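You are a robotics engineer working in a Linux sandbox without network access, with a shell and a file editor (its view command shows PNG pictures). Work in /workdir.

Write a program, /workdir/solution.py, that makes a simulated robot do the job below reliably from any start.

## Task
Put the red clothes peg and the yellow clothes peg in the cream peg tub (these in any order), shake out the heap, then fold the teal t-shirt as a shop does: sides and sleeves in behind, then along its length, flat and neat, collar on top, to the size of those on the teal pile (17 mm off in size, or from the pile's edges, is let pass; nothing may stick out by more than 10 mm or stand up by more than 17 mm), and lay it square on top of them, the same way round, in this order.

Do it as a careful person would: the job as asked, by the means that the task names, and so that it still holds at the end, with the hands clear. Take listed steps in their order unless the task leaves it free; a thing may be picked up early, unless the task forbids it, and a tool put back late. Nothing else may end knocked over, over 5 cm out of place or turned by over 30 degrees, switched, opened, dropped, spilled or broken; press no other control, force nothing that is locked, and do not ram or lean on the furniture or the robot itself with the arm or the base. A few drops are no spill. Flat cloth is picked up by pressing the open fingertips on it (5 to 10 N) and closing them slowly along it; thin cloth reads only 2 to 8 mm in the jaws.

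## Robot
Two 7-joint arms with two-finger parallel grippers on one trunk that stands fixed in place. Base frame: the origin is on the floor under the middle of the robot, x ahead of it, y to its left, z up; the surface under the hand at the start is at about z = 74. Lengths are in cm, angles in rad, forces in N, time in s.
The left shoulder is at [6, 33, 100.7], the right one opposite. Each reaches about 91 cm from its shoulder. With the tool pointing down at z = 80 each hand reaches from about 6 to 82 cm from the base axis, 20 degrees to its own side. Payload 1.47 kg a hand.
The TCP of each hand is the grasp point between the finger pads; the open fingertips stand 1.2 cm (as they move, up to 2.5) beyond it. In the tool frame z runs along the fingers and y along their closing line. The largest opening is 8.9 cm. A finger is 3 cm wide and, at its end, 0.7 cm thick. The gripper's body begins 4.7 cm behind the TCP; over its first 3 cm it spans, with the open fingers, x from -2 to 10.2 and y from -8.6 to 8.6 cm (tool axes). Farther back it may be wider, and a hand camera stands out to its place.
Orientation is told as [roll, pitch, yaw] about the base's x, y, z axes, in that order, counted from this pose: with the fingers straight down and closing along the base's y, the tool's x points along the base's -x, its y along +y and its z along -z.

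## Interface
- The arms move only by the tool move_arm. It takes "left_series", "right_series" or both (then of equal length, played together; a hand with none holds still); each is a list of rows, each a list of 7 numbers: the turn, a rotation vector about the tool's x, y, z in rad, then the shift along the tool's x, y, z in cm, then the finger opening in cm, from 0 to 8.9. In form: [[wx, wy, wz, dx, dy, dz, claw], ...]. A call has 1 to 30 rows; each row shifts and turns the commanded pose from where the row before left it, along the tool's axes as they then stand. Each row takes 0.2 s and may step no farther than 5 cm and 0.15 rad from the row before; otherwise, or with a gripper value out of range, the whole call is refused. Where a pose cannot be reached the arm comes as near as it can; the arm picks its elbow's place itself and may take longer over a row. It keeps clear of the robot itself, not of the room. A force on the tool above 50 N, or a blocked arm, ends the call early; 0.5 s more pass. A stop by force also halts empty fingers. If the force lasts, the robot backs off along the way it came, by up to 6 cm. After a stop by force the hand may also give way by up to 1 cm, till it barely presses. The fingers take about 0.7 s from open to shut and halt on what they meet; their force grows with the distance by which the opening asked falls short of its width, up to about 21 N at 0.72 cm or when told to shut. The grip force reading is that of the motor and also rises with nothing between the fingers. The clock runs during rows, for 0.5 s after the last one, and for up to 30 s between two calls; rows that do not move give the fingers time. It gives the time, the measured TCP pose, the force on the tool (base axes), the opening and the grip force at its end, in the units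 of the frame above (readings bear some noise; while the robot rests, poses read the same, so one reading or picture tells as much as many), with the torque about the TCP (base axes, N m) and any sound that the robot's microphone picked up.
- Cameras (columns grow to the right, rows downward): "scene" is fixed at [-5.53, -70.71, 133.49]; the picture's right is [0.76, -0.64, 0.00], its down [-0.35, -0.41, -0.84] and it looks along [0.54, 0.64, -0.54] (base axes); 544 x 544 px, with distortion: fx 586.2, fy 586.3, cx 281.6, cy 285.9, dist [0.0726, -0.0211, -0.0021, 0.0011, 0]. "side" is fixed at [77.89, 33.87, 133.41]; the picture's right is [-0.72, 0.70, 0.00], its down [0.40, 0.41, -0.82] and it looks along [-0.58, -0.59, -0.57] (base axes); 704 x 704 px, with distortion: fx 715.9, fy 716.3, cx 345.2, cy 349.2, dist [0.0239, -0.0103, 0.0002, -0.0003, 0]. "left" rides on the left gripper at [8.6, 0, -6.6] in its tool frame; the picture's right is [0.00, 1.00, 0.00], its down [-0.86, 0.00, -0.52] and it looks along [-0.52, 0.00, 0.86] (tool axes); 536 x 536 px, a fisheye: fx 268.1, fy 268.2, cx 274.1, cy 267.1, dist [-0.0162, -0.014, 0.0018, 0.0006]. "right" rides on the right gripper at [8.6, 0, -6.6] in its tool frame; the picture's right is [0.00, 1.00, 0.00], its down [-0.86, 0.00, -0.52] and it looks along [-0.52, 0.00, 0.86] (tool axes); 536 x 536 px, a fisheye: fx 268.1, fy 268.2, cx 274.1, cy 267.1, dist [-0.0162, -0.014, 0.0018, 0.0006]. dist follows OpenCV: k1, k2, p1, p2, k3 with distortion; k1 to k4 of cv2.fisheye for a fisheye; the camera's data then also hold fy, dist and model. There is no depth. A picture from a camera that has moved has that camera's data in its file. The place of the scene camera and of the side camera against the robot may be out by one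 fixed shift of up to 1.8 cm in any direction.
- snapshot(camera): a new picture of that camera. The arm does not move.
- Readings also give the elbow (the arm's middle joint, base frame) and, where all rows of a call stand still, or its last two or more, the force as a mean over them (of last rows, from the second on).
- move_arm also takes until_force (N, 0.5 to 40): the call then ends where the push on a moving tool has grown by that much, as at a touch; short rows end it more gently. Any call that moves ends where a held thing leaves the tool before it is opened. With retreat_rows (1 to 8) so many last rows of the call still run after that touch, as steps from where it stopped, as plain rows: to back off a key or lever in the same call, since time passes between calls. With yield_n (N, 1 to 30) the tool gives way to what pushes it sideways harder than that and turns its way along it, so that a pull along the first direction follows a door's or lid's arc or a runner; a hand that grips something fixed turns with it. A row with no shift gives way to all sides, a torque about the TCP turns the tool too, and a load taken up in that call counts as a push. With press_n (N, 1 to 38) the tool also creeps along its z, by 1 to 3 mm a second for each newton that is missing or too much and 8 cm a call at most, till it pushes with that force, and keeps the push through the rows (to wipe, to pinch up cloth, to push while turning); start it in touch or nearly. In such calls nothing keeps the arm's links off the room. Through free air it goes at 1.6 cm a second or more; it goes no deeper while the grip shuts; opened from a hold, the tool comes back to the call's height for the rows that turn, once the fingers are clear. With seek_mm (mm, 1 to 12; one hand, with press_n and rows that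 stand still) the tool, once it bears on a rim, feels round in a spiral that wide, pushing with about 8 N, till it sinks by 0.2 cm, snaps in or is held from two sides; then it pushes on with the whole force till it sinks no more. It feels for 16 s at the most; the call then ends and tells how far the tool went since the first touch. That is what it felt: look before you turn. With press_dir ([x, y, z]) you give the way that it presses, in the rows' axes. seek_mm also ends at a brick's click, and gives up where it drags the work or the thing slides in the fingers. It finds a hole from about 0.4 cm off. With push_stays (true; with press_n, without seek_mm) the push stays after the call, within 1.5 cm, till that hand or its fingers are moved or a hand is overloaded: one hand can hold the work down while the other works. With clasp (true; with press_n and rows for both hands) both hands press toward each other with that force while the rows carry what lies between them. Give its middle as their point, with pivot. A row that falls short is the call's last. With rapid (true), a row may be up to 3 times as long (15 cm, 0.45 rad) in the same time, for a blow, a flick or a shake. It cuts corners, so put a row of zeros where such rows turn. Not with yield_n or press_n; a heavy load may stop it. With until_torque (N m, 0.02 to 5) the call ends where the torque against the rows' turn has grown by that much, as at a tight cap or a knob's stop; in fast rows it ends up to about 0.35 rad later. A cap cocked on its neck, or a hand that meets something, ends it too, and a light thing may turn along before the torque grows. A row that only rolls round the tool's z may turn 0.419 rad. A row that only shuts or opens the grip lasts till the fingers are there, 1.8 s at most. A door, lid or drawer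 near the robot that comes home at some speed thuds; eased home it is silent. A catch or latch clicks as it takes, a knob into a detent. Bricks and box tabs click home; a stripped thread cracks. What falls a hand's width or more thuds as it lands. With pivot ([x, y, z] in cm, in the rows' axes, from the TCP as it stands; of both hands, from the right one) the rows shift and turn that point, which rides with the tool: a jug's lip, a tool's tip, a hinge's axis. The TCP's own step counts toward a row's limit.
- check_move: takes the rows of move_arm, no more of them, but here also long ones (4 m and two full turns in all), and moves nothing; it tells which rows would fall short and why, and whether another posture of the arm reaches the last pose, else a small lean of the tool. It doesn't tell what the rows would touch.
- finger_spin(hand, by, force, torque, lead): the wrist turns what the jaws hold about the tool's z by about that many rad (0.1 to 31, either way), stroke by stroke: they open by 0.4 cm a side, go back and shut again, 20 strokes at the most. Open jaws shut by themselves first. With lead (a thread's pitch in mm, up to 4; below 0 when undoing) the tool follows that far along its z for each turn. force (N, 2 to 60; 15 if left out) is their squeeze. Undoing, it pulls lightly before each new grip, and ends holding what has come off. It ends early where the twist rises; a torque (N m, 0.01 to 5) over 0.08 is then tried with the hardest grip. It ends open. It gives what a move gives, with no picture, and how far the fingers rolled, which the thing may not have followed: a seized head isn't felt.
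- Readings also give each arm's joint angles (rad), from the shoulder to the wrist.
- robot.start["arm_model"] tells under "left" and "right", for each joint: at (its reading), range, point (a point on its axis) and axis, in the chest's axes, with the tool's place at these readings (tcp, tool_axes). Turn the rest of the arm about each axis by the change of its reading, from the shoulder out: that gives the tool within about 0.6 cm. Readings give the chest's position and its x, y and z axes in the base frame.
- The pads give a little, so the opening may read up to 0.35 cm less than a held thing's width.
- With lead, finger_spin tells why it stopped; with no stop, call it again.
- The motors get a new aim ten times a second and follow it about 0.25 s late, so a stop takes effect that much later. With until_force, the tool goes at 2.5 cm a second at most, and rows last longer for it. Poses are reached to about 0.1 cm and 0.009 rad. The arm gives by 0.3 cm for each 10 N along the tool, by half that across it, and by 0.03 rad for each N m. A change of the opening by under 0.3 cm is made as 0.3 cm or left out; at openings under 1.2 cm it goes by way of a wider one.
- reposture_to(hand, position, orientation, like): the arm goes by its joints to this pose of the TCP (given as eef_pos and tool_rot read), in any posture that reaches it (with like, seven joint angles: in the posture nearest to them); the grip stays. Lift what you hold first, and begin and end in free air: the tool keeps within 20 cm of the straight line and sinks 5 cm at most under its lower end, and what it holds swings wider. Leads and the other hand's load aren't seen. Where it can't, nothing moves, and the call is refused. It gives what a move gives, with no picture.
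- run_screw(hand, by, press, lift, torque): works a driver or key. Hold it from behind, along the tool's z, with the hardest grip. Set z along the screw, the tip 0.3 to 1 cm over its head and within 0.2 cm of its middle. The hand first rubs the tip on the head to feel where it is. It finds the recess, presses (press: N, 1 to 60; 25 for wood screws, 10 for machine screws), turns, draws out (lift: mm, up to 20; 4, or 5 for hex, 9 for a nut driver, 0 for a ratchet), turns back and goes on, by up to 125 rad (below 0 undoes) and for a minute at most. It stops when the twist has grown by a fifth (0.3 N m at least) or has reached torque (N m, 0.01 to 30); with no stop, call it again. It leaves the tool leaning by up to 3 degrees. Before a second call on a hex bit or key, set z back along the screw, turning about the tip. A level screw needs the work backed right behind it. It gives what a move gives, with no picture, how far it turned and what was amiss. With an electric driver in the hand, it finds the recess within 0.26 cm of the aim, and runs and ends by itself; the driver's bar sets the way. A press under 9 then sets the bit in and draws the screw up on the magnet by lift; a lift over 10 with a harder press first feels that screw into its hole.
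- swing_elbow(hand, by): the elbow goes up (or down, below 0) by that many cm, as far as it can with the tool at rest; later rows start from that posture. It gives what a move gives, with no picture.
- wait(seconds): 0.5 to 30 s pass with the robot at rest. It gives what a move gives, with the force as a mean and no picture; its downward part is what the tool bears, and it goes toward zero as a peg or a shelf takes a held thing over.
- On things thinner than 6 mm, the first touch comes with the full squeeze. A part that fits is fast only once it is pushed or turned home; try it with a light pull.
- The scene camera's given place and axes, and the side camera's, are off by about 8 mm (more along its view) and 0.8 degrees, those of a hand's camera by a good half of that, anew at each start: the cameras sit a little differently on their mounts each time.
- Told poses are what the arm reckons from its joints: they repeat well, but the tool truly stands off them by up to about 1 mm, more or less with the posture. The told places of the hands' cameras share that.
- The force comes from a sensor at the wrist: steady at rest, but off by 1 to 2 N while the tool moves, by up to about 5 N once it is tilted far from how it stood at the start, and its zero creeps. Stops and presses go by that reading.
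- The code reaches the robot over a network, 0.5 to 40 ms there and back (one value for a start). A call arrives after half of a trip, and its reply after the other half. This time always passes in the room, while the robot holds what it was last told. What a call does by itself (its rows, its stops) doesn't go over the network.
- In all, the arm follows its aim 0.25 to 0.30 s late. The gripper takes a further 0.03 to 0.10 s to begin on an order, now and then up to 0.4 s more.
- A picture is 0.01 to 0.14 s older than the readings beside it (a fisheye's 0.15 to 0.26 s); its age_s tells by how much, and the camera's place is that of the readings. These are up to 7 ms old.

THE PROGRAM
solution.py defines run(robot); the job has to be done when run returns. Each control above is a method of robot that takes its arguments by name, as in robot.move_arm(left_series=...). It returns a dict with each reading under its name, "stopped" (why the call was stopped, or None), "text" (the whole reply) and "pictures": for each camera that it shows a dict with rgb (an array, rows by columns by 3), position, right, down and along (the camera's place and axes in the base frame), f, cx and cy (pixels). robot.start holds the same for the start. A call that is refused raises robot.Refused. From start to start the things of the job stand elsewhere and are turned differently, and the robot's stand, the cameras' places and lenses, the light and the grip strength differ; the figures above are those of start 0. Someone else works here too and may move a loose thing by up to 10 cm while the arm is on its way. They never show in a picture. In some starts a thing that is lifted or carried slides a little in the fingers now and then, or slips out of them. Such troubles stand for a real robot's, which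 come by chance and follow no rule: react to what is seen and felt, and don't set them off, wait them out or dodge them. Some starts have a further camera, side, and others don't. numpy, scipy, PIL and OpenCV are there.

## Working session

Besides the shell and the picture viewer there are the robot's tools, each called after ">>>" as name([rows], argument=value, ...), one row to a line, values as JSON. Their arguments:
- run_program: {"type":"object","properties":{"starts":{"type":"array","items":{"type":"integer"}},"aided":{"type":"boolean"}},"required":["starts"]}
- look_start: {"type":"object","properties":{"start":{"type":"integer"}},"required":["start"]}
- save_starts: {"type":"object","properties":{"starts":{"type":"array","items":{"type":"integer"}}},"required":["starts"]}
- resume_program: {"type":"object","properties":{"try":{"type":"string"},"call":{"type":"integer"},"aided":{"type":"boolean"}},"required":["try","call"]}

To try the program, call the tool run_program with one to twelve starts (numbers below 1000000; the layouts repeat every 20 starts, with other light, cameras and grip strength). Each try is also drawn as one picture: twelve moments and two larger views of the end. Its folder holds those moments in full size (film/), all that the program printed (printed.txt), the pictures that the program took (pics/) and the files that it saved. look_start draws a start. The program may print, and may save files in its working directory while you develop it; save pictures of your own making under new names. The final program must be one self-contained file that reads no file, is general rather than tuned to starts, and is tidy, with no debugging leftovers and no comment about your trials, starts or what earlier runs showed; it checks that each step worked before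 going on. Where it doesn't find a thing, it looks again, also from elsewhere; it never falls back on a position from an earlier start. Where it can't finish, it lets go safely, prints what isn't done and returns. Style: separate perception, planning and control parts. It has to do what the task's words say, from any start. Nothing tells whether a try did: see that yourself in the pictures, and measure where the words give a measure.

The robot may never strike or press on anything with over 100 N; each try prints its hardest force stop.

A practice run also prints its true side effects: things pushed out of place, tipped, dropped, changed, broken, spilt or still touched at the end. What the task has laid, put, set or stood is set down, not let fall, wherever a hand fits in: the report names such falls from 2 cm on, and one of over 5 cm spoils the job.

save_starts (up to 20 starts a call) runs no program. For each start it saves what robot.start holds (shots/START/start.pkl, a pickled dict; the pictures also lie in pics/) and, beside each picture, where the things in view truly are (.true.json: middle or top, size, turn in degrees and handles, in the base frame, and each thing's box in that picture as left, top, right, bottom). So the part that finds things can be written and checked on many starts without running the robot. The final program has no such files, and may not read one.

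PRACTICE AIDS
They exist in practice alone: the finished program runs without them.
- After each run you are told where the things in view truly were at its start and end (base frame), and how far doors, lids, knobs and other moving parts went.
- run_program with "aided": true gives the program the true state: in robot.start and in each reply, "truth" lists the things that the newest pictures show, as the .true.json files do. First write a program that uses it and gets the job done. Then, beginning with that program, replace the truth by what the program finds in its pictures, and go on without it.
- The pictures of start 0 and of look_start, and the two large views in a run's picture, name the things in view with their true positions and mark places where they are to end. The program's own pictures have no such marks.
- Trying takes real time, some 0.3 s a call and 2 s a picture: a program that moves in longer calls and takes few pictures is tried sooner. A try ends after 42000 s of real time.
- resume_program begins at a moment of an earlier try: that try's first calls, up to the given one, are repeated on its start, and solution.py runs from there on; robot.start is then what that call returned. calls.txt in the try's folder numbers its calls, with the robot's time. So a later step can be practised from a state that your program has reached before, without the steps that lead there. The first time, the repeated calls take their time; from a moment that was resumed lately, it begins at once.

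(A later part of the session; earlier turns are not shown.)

```bash
cd /workdir; tail -30 /tmp/mock_start132/log.txt; wc -l src/* solution.py; cat dev/dry4.py; cat dev/b6.py
```

```text
#42 t=60.9 rt=0 n=3 stack/pat_flat L[42.0, 18.0, 112.0] F[0.0, 0.0, 0.0] g8.9 e[10, 28, 130] R[31.7, -49.8, 86.9] F[0.0, 0.0, 0.0] g4.5 e[7, -23, 129]  
#43 t=64.4 rt=0 n=15 stack/pat_flat R[30.6, -59.1, 86.9] F[0.0, 0.0, 0.0] g4.5 e[7, -23, 129]  
#44 snap right stack/pat_flat 
#45 t=68.3 rt=0 n=17 stack/pat_flat R[35.5, -59.7, 86.9] F[0.0, 0.0, 0.0] g4.5 e[7, -23, 129]  
#46 snap right stack/pat_flat 
#47 t=72.2 rt=0 n=17 stack/pat_flat R[40.5, -60.3, 86.9] F[0.0, 0.0, 0.0] g4.5 e[7, -23, 129]  
#48 snap right stack/pat_flat 
#49 t=76.1 rt=0 n=17 stack/pat_flat R[45.1, -60.9, 86.9] F[0.0, 0.0, 0.0] g4.5 e[7, -23, 129]  
#50 snap right stack/pat_flat 
#51 t=77.4 rt=0 n=4 pat_flat/look_at_board L[42.0, 18.0, 112.0] F[0.0, 0.0, 0.0] g8.9 e[10, 28, 130] R[38.8, -48.8, 105.4] F[0.0, 0.0, 0.0] g8.9 e[7, -23, 129]  
#52 snap right pat_flat/look_at_board 
   > find_board Place(origin=array([ 41.39, -48.78]), angle=np.float64(-0.1487321401256876))
#53 t=79.7 rt=0 n=9 trace_pile/trace_pile R[28.1, -54.9, 101.4] F[0.0, 0.0, 0.0] g8.9 e[7, -23, 129]  
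#54 snap right trace_pile/trace_pile 
#55 t=81.8 rt=0 n=8 trace_pile/trace_pile R[43.9, -46.4, 101.4] F[0.0, 0.0, 0.0] g8.9 e[7, -23, 129]  
#56 snap right trace_pile/trace_pile 
   > overhang -0.000561710157557016
#57 t=82.9 rt=0 n=3 look_at_pile/look_at_board L[42.0, 18.0, 112.0] F[0.0, 0.0, 0.0] g8.9 e[10, 28, 130] R[38.8, -48.8, 105.4] F[0.0, 0.0, 0.0] g8.9 e[7, -23, 129]  
#58 snap right look_at_pile/look_at_board 
   > find_board Place(origin=array([ 41.39, -48.78]), angle=np.float64(-0.1487321401256876))
   > find_pile Pile(place=Place(origin=array([ 40.31, -54.78]), angle=-0.13131549342529072), length=np.float64(20.970716080618175), width=np.float64(17.339977617777542))
#59 t=85.4 rt=0 n=10 take_off_pile R[30.6, -53.5, 82.6] F[0.0, 0.0, 0.0] g5.0 e[7, -23, 129]  
#60 t=87.3 rt=0 n=7 take_off_pile R[32.9, -53.7, 82.6] F[0.0, 0.0, 0.0] g0.3 e[7, -23, 129]  
#61 t=90.0 rt=0 n=11 take_off_pile R[42.8, -55.1, 120.6] F[0.0, 0.0, 0.0] g0.3 e[7, -23, 129]  
#62 t=91.5 rt=0 n=5 take_off_pile/put_down L[42.0, 18.0, 120.0] F[0.0, 0.0, 0.0] g8.9 e[10, 28, 130]  
#63 t=93.0 rt=0 n=5 take_off_pile/put_down L[35.0, 50.0, 114.4] F[0.0, 0.0, 0.0] g8.9 e[10, 28, 130]  
#64 t=96.9 rt=0 n=17 take_off_pile/put_down R[61.1, 1.4, 122.2] F[0.0, 0.0, 0.0] g0.3 e[7, -23, 129]  
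#65 t=100.6 rt=0 n=16 take_off_pile/put_down R[28.0, -12.0, 78.4] F[0.0, 0.0, 0.0] g0.3 e[7, -23, 129]  
#66 t=102.1 rt=0 n=5 take_off_pile/put_down L[35.0, 50.0, 122.4] F[0.0, 0.0, 0.0] g8.9 e[10, 28, 130] R[28.0, -12.0, 86.4] F[0.0, 0.0, 0.0] g3.5 e[7, -23, 129]  
END 3
    82 src/p0_head.py
   210 src/p1_camera.py
   129 src/p2_things.py
    97 src/p3_shirt.py
   165 src/p4_paths.py
   251 src/p5_plans.py
   129 src/p6_control.py
   322 src/p7_job.py
  1538 solution.py
  2923 total

def fake(job, kind, place, printed=False):
    half = [(0, 15.9), (26.5, 16), (25.5, 18.5), (32, 22.5), (40.3, 12.5), (43.5, 5.3), (42.3, 2.7)]
    poly = np.array(half + [(42, 0)] + [(v, -u) for v, u in half[::-1]], np.float32)
    s = Silhouette.__new__(Silhouette); v = TopView.__new__(TopView); v.cell = .15; v.corner = np.array([12., -42.])
    x, y = np.meshgrid(np.arange(12, 84, .15), np.arange(-42, 42, .15), indexing='ij'); v.points = np.stack([x, y], -1)
    m = np.zeros(x.shape, np.uint8); cv2.fillPoly(m, [np.round(v.cells(place.world(poly))[:, ::-1]).astype(np.int32)], 1); m = m > 0
    a, c = np.moveaxis(place.local(v.points), -1, 0)
    m &= {'flat': a > -9, 'flap': a < 31, 'short': a < 22, 'f1': c > -9.3, 'f2': abs(c) < 9.3, 'packet': (abs(c) < 9.3) & (a > 21.8), 'far': (abs(c) < 9.3) & (a < 21.8), 'rope': abs(c) < 4}[kind]
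    s.view = v; s.outline = v.outline(m); s.points = v.points[m]; s.field = np.clip(v.depth(m) / OUTLINE_PLAY, -1, 1)
    s.printed = v.points[m & (abs(a - 20) < 1.5) & (abs(c - 2.6) < 2) & printed]
    return s
_look = Job.look_at_shirt
Arms.holding = lambda s: [h for h in HANDS if s.aim[h].opening == 0]
Proxy.close_ups = False
_out = Proxy.outside
Proxy.outside = lambda s, t: _out(s, t) if t == 'carry_packet' and not os.getcwd().startswith('/tmp/mock') else None
_play = Arms.play
def _dry_play(s, paths, **o):
    if 'press_n' in o and s.aim[LEFT].z > 80: o.pop('press_n')
    return _play(s, paths, **o)
Arms.play = _dry_play
Arms.gap = (lambda g: lambda s, h: .7 if getattr(s, 'aim', {}).get(h) is not None and s.aim[h].opening == 0 else g(s, h))(Arms.gap)
def main(p):
    job = Job(p); job.look_at_board(); job.board_home = job.board; job.look_at_shirt()
    lane = job.workspace.lane; shirt = Place(lane.world([68.2, 0]), lane.angle + PI); log('lane', lane)
    seen = fake(job, 'far', Place(lane.world([69, 0]), lane.angle + PI))
    job.look_at_shirt = lambda: (_look(job), seen)[1]
    def fold(self): self.fold_over(length_fold(fake(job, 'f2', shirt), shirt), 14, 5)
    fold(job)
    job.stack(seen, shirt)
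    job.take_off_pile()
BUDGET = 1200

_spy(globals(), 'squared_up', lambda r, *a: r)
_spy(globals(), 'overhang', lambda r, *a: r)
_spy(globals(), 'packet_is_neat', lambda r, *a: r)
_tp = Job.trace_pile
def trace_pile(self, pile, top):
    o = _tp(self, pile, top); n = self.arms.robot.n
    pickle.dump(dict(outline=o, pile=(tuple(pile.place), pile.length, pile.width)), open(f'p{n:03d}.pk', 'wb'))
    return o
Job.trace_pile = trace_pile
_st = Job.stack
_su = squared_up
def squared_up(*a):
    global PILE; PILE = _su(*a); return PILE
_cp = Job.carry_packet
def carry_packet(self, *a):
    _cp(self, *a); self.look_at_board(); log('BEFORE PATS', overhang(self.trace_pile(PILE, STACK_TOP), PILE))
Job.carry_packet = carry_packet
def pat_flat(self, pile):
    paths = [pat_path(pile, along) for along in PAT_PLACES]
    self.rise_to({LEFT: PARKED_LEFT, RIGHT: paths[0][0]})
    for path in paths:
        self.arms.play({RIGHT: path}); self.cameras.picture(RIGHT)
    self.look_at_board()
Job.pat_flat = pat_flat
ORDER = [132, 133, 122, 120, 123, 126, 127, 134, 135, 136, 138, 139]
def variant(n):
    global GRIP_DEPTH, STACKING, PAT_HEIGHT, PAT_PLACES
    k = ORDER.index(n); GRIP_DEPTH = (2.7, 2.2)[k % 2]; roll, slack = ((0, 0.1), (-0.15, -0.4), (-0.28, -1.0))[k % 3]
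    STACKING = STACKING[:-1] + ((0, PILE_TOP + 1.5, 0.6, roll, slack),); PAT_HEIGHT = (0.55, 0.2)[k // 6]
    if k // 2 % 2: PAT_PLACES = PAT_PLACES[::-1]
    log('VAR', GRIP_DEPTH, roll, slack, PAT_HEIGHT, PAT_PLACES)
_neat = packet_is_neat
packet_is_neat = lambda seen, shirt: _neat(seen, shirt) or seen.print_area() > 35
MOST_OVERHANG = 9
FOLD_TRIES = 1
BUDGET = 11000
```

>>> run_program(starts=[132,133,138,120], aided=true)

```text
start 132: the program ran to its end; ended at 77 s after 54 calls; force stops 1, the hardest at 63 N; side effects: shirt board was pushed out of place; picture: runs/025_start132/film.png
truly, at the start (base frame, cm): red clothes peg middle [42.2, -37.5, 75.6], turned -86.0 degrees; peg tub top [53.7, -40.5, 75.2], turned -90.0 degrees; yellow clothes peg middle [39.8, -42.5, 75.6], turned -92.0 degrees; teal t-shirt middle [48.1, -7.2, 77.0], its own corners (two of the hem, then the upper outer ends) [[55.2, -6.5, 74.2], [49.7, -7.1, 74.1], [44.5, 2.9, 74.1], [54.1, -14.8, 74.1]], the middle of its top edge [39.5, -4.6, 74.4], 20% lying open; folded teal t-shirt middle [46.2, -58.7, 77.9], turned -89.0 degrees; folded teal t-shirt middle [47.2, -58.3, 75.8], turned -91.0 degrees; plywood shirt board middle [46.7, -52.0, 74.4], turned -90.0 degrees; cream peg tub middle [53.7, -40.5, 76.8], turned -90.0 degrees
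truly, at the end (base frame, cm): red clothes peg middle [39.5, -16.7, 75.6], turned -87.0 degrees; peg tub top [51.0, -19.9, 75.2], turned -91.0 degrees; yellow clothes peg middle [37.0, -21.6, 75.6], turned -93.0 degrees; teal t-shirt middle [45.4, -42.0, 81.1], its own corners (two of the hem, then the upper outer ends) [[36.5, -27.8, 80.0], [37.3, -33.8, 79.6], [41.6, -46.6, 83.7], [38.8, -39.8, 83.6]], the middle of its top edge [42.4, -45.7, 81.5], 20% lying open; folded teal t-shirt middle [43.1, -37.9, 77.9], turned -90.0 degrees; folded teal t-shirt middle [44.1, -37.6, 75.8], turned -92.0 degrees; plywood shirt board middle [43.7, -31.2, 74.4], turned -91.0 degrees; cream peg tub middle [51.0, -19.9, 76.8], turned -91.0 degrees
dev timeout

start 133: the program ran to its end; ended at 112 s after 68 calls; force stops 0; side effects: shirt board was pushed out of place; picture: runs/025_start133/film.png
truly, at the start (base frame, cm): red clothes peg middle [37.2, -38.1, 75.6], turned -92.0 degrees; peg tub top [48.3, -42.3, 75.2], turned -96.0 degrees; yellow clothes peg middle [37.6, -42.8, 75.6], turned 75.0 degrees; teal t-shirt middle [43.1, -7.2, 77.0], its own corners (two of the hem, then the upper outer ends) [[50.2, -6.5, 74.2], [44.7, -7.1, 74.1], [39.5, 2.9, 74.1], [49.1, -14.8, 74.1]], the middle of its top edge [34.5, -4.6, 74.4], 20% lying open; folded teal t-shirt middle [38.9, -59.6, 77.9], turned -95.0 degrees; folded teal t-shirt middle [39.9, -59.8, 75.8], turned -97.0 degrees; plywood shirt board middle [40.1, -53.0, 74.4], turned -96.0 degrees; cream peg tub middle [48.3, -42.3, 76.8], turned -96.0 degrees
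truly, at the end (base frame, cm): red clothes peg middle [40.5, -20.0, 75.6], turned -93.0 degrees; peg tub top [51.5, -24.3, 75.2], turned -97.0 degrees; yellow clothes peg middle [40.8, -24.7, 75.6], turned 74.0 degrees; teal t-shirt middle [43.1, -7.2, 77.0], its own corners (two of the hem, then the upper outer ends) [[50.2, -6.5, 74.2], [44.7, -7.1, 74.1], [39.5, 2.9, 74.1], [49.1, -14.8, 74.1]], the middle of its top edge [34.5, -4.6, 74.4], 20% lying open; cream peg tub middle [51.5, -24.3, 76.8], turned -97.0 degrees; plywood shirt board middle [43.2, -34.9, 74.4], turned -97.0 degrees; folded teal t-shirt middle [42.0, -41.5, 77.9], turned -95.0 degrees

start 138: the program ran to its end; ended at 79 s after 55 calls; force stops 0; side effects: shirt board was pushed out of place; picture: runs/025_start138/film.png
truly, at the start (base frame, cm): red clothes peg middle [41.1, -43.3, 75.6], turned -83.0 degrees; peg tub top [52.7, -45.8, 75.2], turned -87.0 degrees; yellow clothes peg middle [41.3, -48.8, 75.6], turned -83.0 degrees; teal t-shirt middle [48.1, -12.3, 77.0], its own corners (two of the hem, then the upper outer ends) [[55.2, -11.5, 74.2], [49.7, -12.1, 74.1], [44.5, -2.1, 74.1], [54.1, -19.8, 74.1]], the middle of its top edge [39.5, -9.6, 74.4], 20% lying open; folded teal t-shirt middle [46.0, -64.2, 77.9], turned -86.0 degrees; cream peg tub middle [52.7, -45.8, 76.8], turned -87.0 degrees; plywood shirt board middle [46.2, -57.6, 74.4], turned -87.0 degrees; folded teal t-shirt middle [47.2, -63.6, 75.8], turned -89.0 degrees
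truly, at the end (base frame, cm): red clothes peg middle [38.4, -26.6, 75.6], turned -84.0 degrees; peg tub top [50.0, -29.2, 75.2], turned -88.0 degrees; yellow clothes peg middle [38.5, -32.4, 75.6], turned -90.0 degrees; teal t-shirt middle [44.4, -52.9, 81.0], its own corners (two of the hem, then the upper outer ends) [[34.2, -39.7, 79.1], [34.7, -45.7, 80.0], [42.8, -62.7, 79.5], [36.5, -54.9, 80.8]], the middle of its top edge [40.9, -58.4, 76.8], 20% lying open; folded teal t-shirt middle [43.1, -47.6, 77.9], turned -87.0 degrees; folded teal t-shirt middle [44.2, -47.1, 75.8], turned -90.0 degrees; plywood shirt board middle [43.4, -40.9, 74.4], turned -88.0 degrees; cream peg tub middle [50.0, -29.2, 76.8], turned -88.0 degrees; pink washing tub middle [68.0, 22.6, 77.5], turned -2.0 degrees
dev timeout

start 120: the program ran to its end; ended at 112 s after 68 calls; force stops 1, the hardest at 57 N; side effects: shirt board was pushed out of place; picture: runs/025_start120/film.png
truly, at the start (base frame, cm): red clothes peg middle [39.1, -31.4, 75.6], turned -86.0 degrees; peg tub top [50.6, -34.5, 75.2], turned -90.0 degrees; yellow clothes peg middle [39.1, -36.9, 75.6], turned -86.0 degrees; teal t-shirt middle [44.9, 0.3, 77.0], its own corners (two of the hem, then the upper outer ends) [[37.8, -0.5, 74.2], [43.3, 0.1, 74.1], [48.5, -9.9, 74.1], [38.9, 7.8, 74.1]], the middle of its top edge [53.5, -2.4, 74.4], 20% lying open; folded teal t-shirt middle [43.1, -52.6, 77.9], turned -89.0 degrees; cream peg tub middle [50.6, -34.5, 76.8], turned -90.0 degrees; plywood shirt board middle [43.6, -45.9, 74.4], turned -90.0 degrees; folded teal t-shirt middle [44.1, -52.2, 75.8], turned -92.0 degrees
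truly, at the end (base frame, cm): red clothes peg middle [39.0, -16.8, 75.6], turned -87.0 degrees; peg tub top [50.5, -20.0, 75.2], turned -91.0 degrees; yellow clothes peg middle [38.9, -22.2, 75.6], turned -87.0 degrees; teal t-shirt middle [44.9, 0.3, 77.0], its own corners (two of the hem, then the upper outer ends) [[37.8, -0.5, 74.2], [43.3, 0.1, 74.1], [48.5, -9.9, 74.1], [38.9, 7.8, 74.1]], the middle of its top edge [53.5, -2.4, 74.4], 20% lying open; cream peg tub middle [50.5, -20.0, 76.8], turned -91.0 degrees; plywood shirt board middle [43.3, -31.3, 74.4], turned -91.0 degrees; folded teal t-shirt middle [42.7, -37.9, 77.9], turned -90.0 degrees; folded teal t-shirt middle [43.7, -37.6, 75.8], turned -92.0 degrees
```

```bash
cd /workdir; cat src/p0_head.py src/p4_paths.py src/p5_plans.py
```

```text
"""Pegs into their tub; the t-shirt shaken out, folded and laid on the pile.

Lengths are in cm and angles in rad, in the robot's base frame. The file has
four parts: perception, planning, control, and the job that ties them together.
"""
import itertools
from collections import namedtuple
from contextlib import suppress

import cv2
import numpy as np
from scipy.ndimage import maximum_filter1d
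from scipy.optimize import least_squares, minimize
from scipy.spatial.transform import Rotation

PI = np.pi
LEFT, RIGHT = "left", "right"
HANDS = (LEFT, RIGHT)
SIDE = {LEFT: 1.0, RIGHT: -1.0}
AHEAD = np.array([1.0, 0.0])

TABLE = 74.0
BOARD_TOP = TABLE + 0.8
BOARD_HALF = np.array([13.0, 17.0])
BOARD_CORNERS = BOARD_HALF * [(1, -1), (1, 1), (-1, 1), (-1, -1)]
BASIN_HEIGHT = 7.0
TUB_SIDE, TUB_HEIGHT, TUB_FLOOR = 9.5, 4.0, 0.4
PEG_LENGTH, PEG_HEIGHT = 7.2, 1.6
PILE_TOP = BOARD_TOP + 4.2
STACK_TOP = PILE_TOP + 2.5


class Unfinished(Exception):
    """A step of the job that could not be done."""


class Mishap(Exception):
    """Something went wrong that another attempt may put right."""


def unit(vector):
    vector = np.asarray(vector, float)
    return vector / (np.linalg.norm(vector) + 1e-12)


def heading(vector):
    return float(np.arctan2(vector[1], vector[0]))


def towards(angle):
    return np.array([np.cos(angle), np.sin(angle)])


def left_of(vector):
    return np.array([-vector[1], vector[0]])


def wrapped(angle, period=2 * PI):
    return (angle + period / 2) % period - period / 2


def distance(a, b):
    return float(np.linalg.norm(np.subtract(a, b)))


class Place(namedtuple("Place", "origin angle")):
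    """A frame on the table: its first axis points along `angle`."""

    @property
    def along(self):
        return towards(self.angle)

    @property
    def across(self):
        return left_of(self.along)

    def world(self, points):
        return self.origin + np.asarray(points, float) @ np.array([self.along, self.across])

    def local(self, points):
        return (np.asarray(points, float) - self.origin) @ np.array([self.along, self.across]).T



# ---------------------------------------------------------------------------
# Planning: poses and paths
# ---------------------------------------------------------------------------

ROW_TIME = 0.2
FINGER_LENGTH, FINGER_THICKNESS, WRIST_TO_TIPS = 2.45, 0.7, 27.1
WIDE, WIDE_SHORTER = 8.9, 1.25
CAMERA_ON_TOOL = np.array([8.6, 0.0, -6.6])
POINTING_DOWN = np.diag([-1.0, 1.0, -1.0])
SHOULDER = {LEFT: np.array([6.0, 33.0, 100.7]), RIGHT: np.array([6.0, -33.0, 100.7])}
UPRIGHT = np.zeros(2)


class Pose(namedtuple("Pose", "x y z yaw lean_x lean_y opening")):
    """A hand: the place of its fingertips, its turn about the vertical, the way and angle that its fingers lean."""

    @staticmethod
    def of(at, z, yaw, lean=UPRIGHT, opening=0.0):
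        return Pose(*at, z, yaw, *lean, opening)

    @staticmethod
    def of_tool(tcp, axes, near_yaw, opening):
        lean = unit(axes[:2, 2]) * np.arccos(np.clip(-axes[2, 2], -1, 1))
        turn = Rotation.from_rotvec([-lean[1], lean[0], 0]).as_matrix() @ axes @ POINTING_DOWN
        tips = tcp + FINGER_LENGTH * axes[:, 2]
        return Pose.of(tips[:2], tips[2], near_yaw + wrapped(heading(turn[:, 0]) - near_yaw), lean, opening)

    @staticmethod
    def of_camera(camera, yaw, lean=UPRIGHT):
        axes = Pose.of((0, 0), 0, yaw, lean).axes
        return Pose.of_tool(camera - axes @ CAMERA_ON_TOOL, axes, yaw, WIDE)

    @property
    def at(self):
        return np.array([self.x, self.y])

    @property
    def lean(self):
        return np.array([self.lean_x, self.lean_y])

    @property
    def axes(self):
        turn = Rotation.from_rotvec([self.lean_y, -self.lean_x, 0]) * Rotation.from_rotvec([0, 0, self.yaw])
        return turn.as_matrix() @ POINTING_DOWN

    @property
    def tcp(self):
        return np.array(self[:3]) - FINGER_LENGTH * self.axes[:, 2]

    def but(self, at=None, lean=None, **changes):
        if at is not None:
            changes.update(x=at[0], y=at[1])
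        if lean is not None:
            changes.update(lean_x=lean[0], lean_y=lean[1])
        return self._replace(**changes)

    def moved(self, by=(0, 0), up=0.0):
        return self.but(at=self.at + by, z=self.z + up)

    def by_finger(self, side):
        """The pose that has its finger on that side where this one has the middle between the fingers."""
        closing = self.axes[:, 1]
        shift = -closing * np.sign(closing[:2] @ side) * self.opening / 2
        return self.moved(shift[:2], shift[2])


def azimuth(hand, at):
    return heading(np.subtract(at[:2], SHOULDER[hand][:2]))


def yaw_for(hand, at, camera):
    """The yaw within the wrist's range that puts the hand's camera on the given side."""
    return azimuth(hand, at) + (heading(camera) + PI - azimuth(hand, at)) % (2 * PI)


def yaw_margin(hand, at, yaw):
    return PI - 0.1 - abs(yaw - azimuth(hand, at) - PI)


def in_reach(hand, pose):
    """Whether the wrist is neither too far from the shoulder nor too near."""
    fingers = pose.axes[:, 2]
    wrist = np.array(pose[:3]) - WRIST_TO_TIPS * fingers - SHOULDER[hand]
    stretch = np.hypot(wrist @ fingers, np.linalg.norm(np.cross(wrist, fingers)) - 7.6)
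    return stretch <= 63.5 and np.linalg.norm(wrist) >= 22.5


def within_reach(hand, pose):
    """The pose, leaning just enough more to be in reach."""
    away = towards(azimuth(hand, pose.at))
    leaning = (pose.but(lean=pose.lean + extra * away) for extra in sorted(0.05 * np.arange(-14, 21), key=abs))
    return next((each for each in leaning if in_reach(hand, each)), pose)


def eased(routes, speed):
    """Evenly timed poses along the hands' routes, in step with each other, with a soft start and stop."""
    routes = {hand: np.array(route) for hand, route in routes.items()}
    legs = np.array([np.diff(route, axis=0) for route in routes.values()])
    shifts = np.linalg.norm(legs[..., :3], axis=-1) / (speed * ROW_TIME)
    turns = (np.abs(legs[..., 3]) + np.linalg.norm(legs[..., 4:6], axis=-1)) / min(0.012 * speed, 0.21)
    marks = np.r_[0, np.cumsum(np.maximum(shifts, turns).max(0) + 1e-6)]
    times = np.linspace(0, 1, max(3, int(np.ceil(marks[-1]))) + 1)[1:]
    done = marks[-1] * (times - 0.85 * np.sin(2 * PI * times) / (2 * PI))
    return {hand: [Pose(*row) for row in np.transpose([np.interp(done, marks, column) for column in route.T])]
            for hand, route in routes.items()}


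def straight(start, end, rows):
    return [Pose(*row) for row in np.linspace(start, end, rows + 1)[1:]]


def in_short_steps(paths, most_shift, most_turn):
    """The hands' paths with poses put in wherever a step is too long for one row."""
    steps = np.array([np.diff(path, axis=0) for path in paths.values()])
    turns = np.abs(steps[..., 3]) + np.linalg.norm(steps[..., 4:6], axis=-1)
    shifts = np.linalg.norm(steps[..., :3], axis=-1) + FINGER_LENGTH * turns
    parts = np.maximum(shifts / most_shift, turns / most_turn).max(0).astype(int) + 1
    return {hand: [pose for a, b, rows in zip(path, path[1:], parts) for pose in straight(a, b, rows)]
            for hand, path in paths.items()}


def rows_along(poses):
    """The rows of move_arm that lead from the first pose through the others."""
    return [[*map(float, Rotation.from_matrix(a.axes.T @ b.axes).as_rotvec()), *map(float, a.axes.T @ (b.tcp - a.tcp)),
             float(np.clip(b.opening, 0, WIDE))] for a, b in zip(poses, poses[1:])]


def pinch_lean(pinch, opening):
    """The lean that keeps the outer finger on the table while the inner one rests on thick cloth."""
    return pinch.sweep * np.arcsin(min(pinch.bite.thickness / (opening + FINGER_THICKNESS), np.sin(pinch.bite.most_lean)))


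def closing_path(start, pinch):
    """Shuts the fingers slowly; with a sweep, the hand follows so that the inner finger stays put."""
    inner, creep = start.by_finger(-pinch.sweep), 0.01 * towards(start.yaw)
    path = []
    for row, opening in enumerate([start.opening] * 2 + list(np.linspace(start.opening, 1.4, 4)[1:]) + [0.0] * 2):
        lean = start.lean + pinch_lean(pinch, opening) - pinch_lean(pinch, start.opening)
        pose = inner.but(lean=lean, opening=max(opening, 0.4)).by_finger(pinch.sweep)
        path.append(pose.moved(creep * row).but(opening=opening))
    return path


def fold_path(hand, start, fold, rows):
    """An arch from the hand's place to its mirror image beyond the crease, the wrist going ahead of the fingers."""
    way, off = unit(fold.landing - fold.pinch.at), start.at - fold.pinch.at
    radius = distance(fold.landing, fold.pinch.at) / 2 - off @ way
    arch = [start.but(at=start.at + way * radius * (1 - np.cos(PI * t)),
                      lean=start.lean - (start.lean + way * fold.lean) * min(3 * t, 1),
                      z=start.z + (TABLE + fold.height - start.z) * t + 0.9 * radius * np.sin(PI * t))
            for t in np.r_[np.linspace(0, 1, rows + 1)[1:-1], 0.985, 1]]
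    return [within_reach(hand, pose) for pose in arch]


def stroke_path(hand, start, way, height, length, opening=2.5):
    """Lets go of an edge and draws the rear finger over it, which smooths out the crimp of the pinch."""
    rise = opening * np.sin(np.linalg.norm(start.lean))
    z = TABLE + height
    steps = [(0, start.z + rise, 1), (0.02, start.z + rise, 1), (0.3 * length, z + 0.8 * rise, 0.8),
             (0.65 * length, z + 0.6 * rise, 0.6), (length, z + 0.4 * rise, 0.4), (length + 1, z + 4, 0.2), (length + 1, z + 8, 0)]
    path = [start.but(z=start.z + rise / 2, opening=opening / 2 + 0.1)]
    path += [start.but(at=start.at + way * s, z=level, lean=start.lean * share, opening=opening) for s, level, share in steps]
    return [within_reach(hand, pose).by_finger(-way) for pose in path]


# ---------------------------------------------------------------------------
# Planning: where to pinch the shirt, and how to hold it
# ---------------------------------------------------------------------------

# How cloth is taken: the opening, the thickness under the inner finger, the most that the fingers may lean,
# from how far inside the hand comes down, and the least gap that shows that all layers are caught.
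Bite = namedtuple("Bite", "opening thickness most_lean way_in least_gap", defaults=(0.0, 0.0, 7.0, 0.08))
# The fingers meet `at`; the outer one comes in along `sweep` (zero: both close in); the camera is best on side `camera`.
Pinch = namedtuple("Pinch", "at sweep camera bite floor", defaults=(Bite(3.2), TABLE))
Fold = namedtuple("Fold", "pinch landing height lean")

HEM_AT = 68.0
CREASE, HEM_CREASE = 9.4, 8.85
SLEEVE_HEIGHTS = (1.5, 2.3)
HEM_SHORT = 2.0
SHOULDER_GRIP, SHOULDER_DEPTH = 7.0, 3.4
GRIP_FROM_COLLAR, GRIP_DEPTH = 5.6, 2.6
PAT_HEIGHT = 0.4
PILE_IN_REACH = np.array([43.0, -37.0])


def pinch_pose(hand, pinch, camera):
    z, opening = pinch.floor + max(pinch.bite.thickness - 0.15, 0.55), pinch.bite.opening
    inner = Pose.of(pinch.at, z, yaw_for(hand, pinch.at, camera), pinch_lean(pinch, opening), opening)
    return inner.by_finger(pinch.sweep)


class Workspace:
    """The free table between the board and the washing tub; the shirt is laid along the first axis of `lane`."""

    def __init__(self, board, basin):
        self.board = board
        self.basin = cv2.convexHull(basin.astype(np.float32)) if len(basin) else None
        rightmost = board.world(BOARD_CORNERS)[:, 1].max() + 25.5
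        for slant in np.arange(0, -0.3, -0.01):
            self.lane = Place(np.array([25.0, max(-2.0 + 12 * slant, rightmost)]) - 25.0 * towards(slant), slant)
            corner, side = (self.from_basin(self.lane.world([along, HALF_WIDTH])) for along in (HEM_AT - 2.2, 48))
            if corner > 6.3 and side > 2.0:
                break

    def from_basin(self, point):
        return np.inf if self.basin is None else -cv2.pointPolygonTest(self.basin, tuple(map(float, point)), True)

    def can_pinch(self, point):
        off_board = (np.abs(self.board.local(point)) - BOARD_HALF).max() > 2.5
        return 24.5 < point[0] < 72 and point[1] < 38 and off_board and self.from_basin(point) > 3.0

    def pinch_poses(self, pinches, turns=dict.fromkeys(HANDS, 0.0)):
        """The open hands just above the cloth, their cameras clear and their wrists free to go on by `turns`."""
        sides = (1, -1) if distance(pinches[LEFT].at, pinches[RIGHT].at) > 18 else (1,)

        def merit(hand, at, camera):
            yaw = yaw_for(hand, at, camera)
            later = yaw_margin(hand, self.lane.world([30, 0]), yaw + turns[hand])
            clear = min(self.from_basin(at + camera * out) for out in (4, 7, 10)) > 1.0
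            return min(yaw_margin(hand, at, yaw), later, 0.15), clear

        poses = {}
        for hand, pinch in pinches.items():
            camera = max((side * pinch.camera for side in sides), key=lambda camera: merit(hand, pinch.at, camera))
            poses[hand] = pinch_pose(hand, pinch, camera)
        return poses

    def plan_hold(self, pinches, lane):
        """Pinch poses for a two-handed hold that is to stand across a lane, and that hold."""
        line = pinches[LEFT].at - pinches[RIGHT].at
        turns = {hand: wrapped(heading(SIDE[hand] * line) - heading(pinch.camera)) - line_turn(pinches) + lane.angle
                 for hand, pinch in pinches.items()}
        starts = self.pinch_poses(pinches, turns)
        return starts, Hold(lane, float(np.linalg.norm(line)), {hand: starts[hand].yaw + turns[hand] for hand in HANDS})


def line_turn(points):
    """How far the line from the right hand's point to the left hand's is turned from lying straight across."""
    return wrapped(heading(points[LEFT].at - points[RIGHT].at) - PI / 2)


class Hold(namedtuple("Hold", "lane span yaws")):
    """Two hands on the cloth, side by side across a lane: how far apart they are, and their yaws."""

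    def pose(self, hand, along, z):
        return Pose.of(self.lane.world([along, SIDE[hand] * self.span / 2]), z, self.yaws[hand])

    def route(self, *points):
        return {hand: [within_reach(hand, self.pose(hand, *point)) for point in points] for hand in HANDS}

    def lift_route(self, starts, along, z):
        """From the pinches up to a point of the lane, turning about the middle between the hands."""
        middle = (np.mean([pose.at for pose in starts.values()], 0) + self.lane.world([along, 0])) / 2
        back = (line_turn(starts) - self.lane.angle) / 2
        halfway = Hold(Place(middle, self.lane.angle + back), self.span, {hand: yaw + back for hand, yaw in self.yaws.items()})
        return {hand: [starts[hand].moved(up=5), halfway.pose(hand, 0, (TABLE + z) / 2), self.pose(hand, along, z)]
                for hand in HANDS}


def side_by_side(first, second):
    """Two pinches, the one farther left for the left hand."""
    return dict(zip(HANDS, sorted((first, second), key=lambda pinch: -pinch.at[1])))


def end_pinches(seen, workspace, other_pair):
    """Pinches on the two farthest tips of crumpled cloth; with `other_pair`, on its third corner and the tip nearer to that."""
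    outline = np.array([point for point in seen.outline[::3] if workspace.can_pinch(point)])
    if len(outline) < 10:
        raise Unfinished("the shirt lies out of reach")
    apart = np.linalg.norm(outline[:, None] - outline, axis=-1)
    tips = outline[list(np.unravel_index(apart.argmax(), apart.shape))]
    if other_pair:
        corner = outline[np.abs((outline - tips[0]) @ left_of(unit(tips[1] - tips[0]))).argmax()]
        pairs = [pair for pair in ((corner, tips[0]), (corner, tips[1])) if distance(*pair) > 18]
        tips = min(pairs, key=lambda pair: distance(*pair), default=tips)
    return side_by_side(*[Pinch(tip - 1.2 * seen.outward(tip), np.zeros(2), seen.outward(tip)) for tip in tips])


def hem_pinches(hem, face_up):
    """Pinches on the hem's corners, shared out so that the shirt comes down on its face when laid away from the robot."""
    shirt = frame_of_hem(hem)
    pinches = [Pinch(corner + 2.05 * shirt.along - 1.2 * side * shirt.across, shirt.along, side * shirt.across, Bite(3.4))
               for side, corner in zip((1, -1), hem)]
    return dict(zip(HANDS if face_up else HANDS[::-1], pinches))


def changed_over(pinches):
    return {LEFT: pinches[RIGHT], RIGHT: pinches[LEFT]}


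def hands_would_cross(pinches):
    def stretch(shared_out):
        return max(distance(pinch.at, SHOULDER[hand][:2]) for hand, pinch in shared_out.items())

    return abs(line_turn(pinches)) > 1.85 or stretch(pinches) > max(67, stretch(changed_over(pinches)))


def ready_to_fold(lying, lane):
    if lying is None or lying.face_up or not lying.flat or distance(*lying.hem) < 28.5:
        return False
    return distance(lying.place.origin, lane.world([HEM_AT, 0])) < 3.5 and abs(wrapped(lying.place.angle - lane.angle - PI)) < 0.15


def side_fold(seen, shirt, side):
    """Folds for the hem's corner and the sleeve that turn one side in; the side left of the shirt's axis comes second."""
    inward, second = -side * shirt.across, side > 0
    outline = shirt.local(seen.outline)
    sleeve = outline[(outline[:, 0] > 28) & (outline[:, 0] < 37)]
    tip = sleeve[np.argmax(side * sleeve[:, 1])]
    corner_across = seen.extent(shirt, 1, 2, 4)[int(second)] - side * 1.7
    corner = (seen.extent(shirt, 0, corner_across - 0.8, corner_across + 0.8)[0] + 1.7, corner_across)
    far, near = (RIGHT, LEFT) if second else (LEFT, RIGHT)
    grips = {far: (corner, HEM_CREASE, 1.1, 0.2),
             near: (tip - (0, side * 2.2), CREASE, SLEEVE_HEIGHTS[int(second)], 0.6)}
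    folds = {}
    for hand, (point, line, height, lean) in grips.items():
        pinch = Pinch(shirt.world(point), inward, -shirt.along, Bite(3.0))
        folds[hand] = Fold(pinch, pinch.at + inward * (2 * (side * point[1] - line) - 0.6), height, lean)
    return folds


def collar_reach(seen, frame):
    """How far the neck's two points lie along a frame that points to the collar."""
    return np.mean([seen.extent(frame, 0, across - 0.6, across + 0.6)[1] for across in (-5.3, 5.3)])


def length_fold(seen, shirt):
    """Folds for both hands that bring the narrowed shirt's shoulders, flaps and all, over to its hem."""
    hem_middle, chest_middle = seen.extent(shirt, 1, 3, 10).mean(), seen.extent(shirt, 1, 30, 39).mean()
    crease = (collar_reach(seen, shirt) - HEM_SHORT + seen.extent(shirt, 0, hem_middle - 7, hem_middle + 7)[0]) / 2
    bite = Bite(SHOULDER_DEPTH + 1.5, thickness=0.45, most_lean=0.115, least_gap=0.25)
    folds = {}
    for hand, side in SIDE.items():
        across = chest_middle - side * SHOULDER_GRIP
        along = seen.extent(shirt, 0, across - 1, across + 1)[1] - SHOULDER_DEPTH
        pinch = Pinch(shirt.world([along, across]), -shirt.along, -side * shirt.across, bite)
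        folds[hand] = Fold(pinch, shirt.world([2 * crease - along, across - chest_middle + hem_middle]), 2.2, 0.28)
    return folds


def packet_frame(seen, shirt):
    """The folded shirt's frame, from its middle toward its collar, and its length."""
    collar, crease = seen.extent(shirt, 0, -6, 6)
    near, far = (np.array([along, seen.extent(shirt, 1, along - 2, along + 2).mean()]) for along in (crease - 4, collar + 6))
    frame = Place(shirt.world(near), shirt.angle + heading(far - near))
    ends = [seen.extent(frame, 0, -6, 6)[0], collar_reach(seen, frame)]
    return Place(frame.world([np.mean(ends), 0]), wrapped(frame.angle)), np.ptp(ends)


def packet_is_neat(seen, shirt):
    """Whether the folded shirt shows its print and has about the size of those on the pile."""
    packet, length = packet_frame(seen, shirt)
    widths = [np.ptp(seen.extent(packet, 1, along, along + 3)) for along in (-8.5, -2, 4)]
    return seen.print_area() > 35 and 20.5 < length < 23.8 and 16.5 < min(widths) and max(widths) < 19.7


def packet_pinches(seen, packet, along):
    """Pinches on the sides near the collar: with these and the crease, all folds are held while the packet hangs."""
    edges = seen.extent(packet, 1, along - 1.5, along + 1.5)
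    bite = Bite(GRIP_DEPTH + 1.8, thickness=1.1, most_lean=0.55, way_in=-2.0, least_gap=0.48)
    return side_by_side(*[Pinch(packet.world([along, edge - side * GRIP_DEPTH]), -side * packet.across, packet.along, bite)
                          for side, edge in zip((-1, 1), edges)])


# Ways of the hands with the packet, from the pinch and to the release: how far along and how high the fingertips are,
# how far the fingers lean inward, how far they are rolled with the hanging packet, and the slack left between them.
LIFTING = ((-1, TABLE + 6, 0.6, 0.25, 0.1), (-5, TABLE + 12, 0.8, 0.7, 0.8), (-10, TABLE + 17.5, 0.95, 1.2, 1.4),
           (-11, TABLE + 25, 0.95, 1.35, 1.5))
STACKING = ((-17, PILE_TOP + 21, 0.95, 1.35, 1.5), (-17, PILE_TOP + 16, 0.95, 1.3, 1.5), (-9.6, PILE_TOP + 11, 0.9, 0.85, 1.2),
            (-2.8, PILE_TOP + 4.6, 0.75, 0.3, 0.6), (0, PILE_TOP + 1.7, 0.6, 0, 0.1), (0, PILE_TOP + 1.5, 0.6, -0.15, -0.4))


def packet_route(lane, span, steps):
    return {hand: [Pose.of(lane.world([along, side * (span - slack) / 2]), z, lane.angle + PI - side * roll, -side * lean * lane.across)
                   for along, z, lean, roll, slack in steps] for hand, side in SIDE.items()}


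def leaving_path(start, outward):
    """Draws the lower finger out from under the packet's edge, on the level, and rises."""
    tilt = np.linalg.norm(start.lean)
    return [start.but(opening=opening).moved(outward * (opening * np.cos(tilt) / 2 + out), opening * np.sin(tilt) / 2 + up)
            for opening, out, up in ((2.5, 0, 0), (5, 0, 0), (5, 0.1, 0.1), (5, 0.5, 2), (5, 1, 6), (5, 1, 10))]


def pat_path(pile, along):
    """The right hand's way for a pat on each side of the stack, on two spread fingertips."""
    spots = [Pose.of(pile.world([along, across]), PILE_TOP, pile.angle + PI, opening=4.5) for across in (4.7, -4.7)]
    return [spot.moved(up=up) for spot in spots for up in (5.5, 2.4, 0.9, PAT_HEIGHT, PAT_HEIGHT, 2.4, 5.5)]


def corner_views(pile):
    """The right hand's poses with its camera above the pile's near right corner and its far left one."""
    corner = np.array([pile.length, pile.width]) / 2
    return [Pose.of_camera(np.r_[pile.place.world(side * corner), PILE_TOP + 29], pile.place.angle + yaw)
            for side, yaw in ((-1, PI / 2), (1, PI))]


def board_shift(board, pile, packet):
    """The shift of the board that brings the pile within reach of both hands; a steeper slant would turn the board."""
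    wanted = (PILE_IN_REACH - pile.origin) @ np.array([board.along, board.across]).T
    room = board.local(packet.points)[:, 1].min() - BOARD_HALF[1] - 3.3
    across = max(min(wanted[1], room), 0.0)
    return board.along * np.clip(wanted[0], -0.2 * across, 0.2 * across) + board.across * across


def push_route(board, shift):
    """The right hand's way down beside the board, along with it on two spread fingers, and up again."""
    way = board.across * np.sign(shift @ board.across)
    contact = board.origin - way * (BOARD_HALF[1] + 1.3)
    touching = Pose.of(contact, TABLE + 0.25 - WIDE_SHORTER, yaw_for(RIGHT, contact, -way), opening=WIDE)
    end = touching.moved(shift)
    return ([touching.moved(-2.2 * way, 16), touching.moved(-2.2 * way)], [touching, end],
            [end.moved(-way), end.moved(-2 * way, 16)])
```

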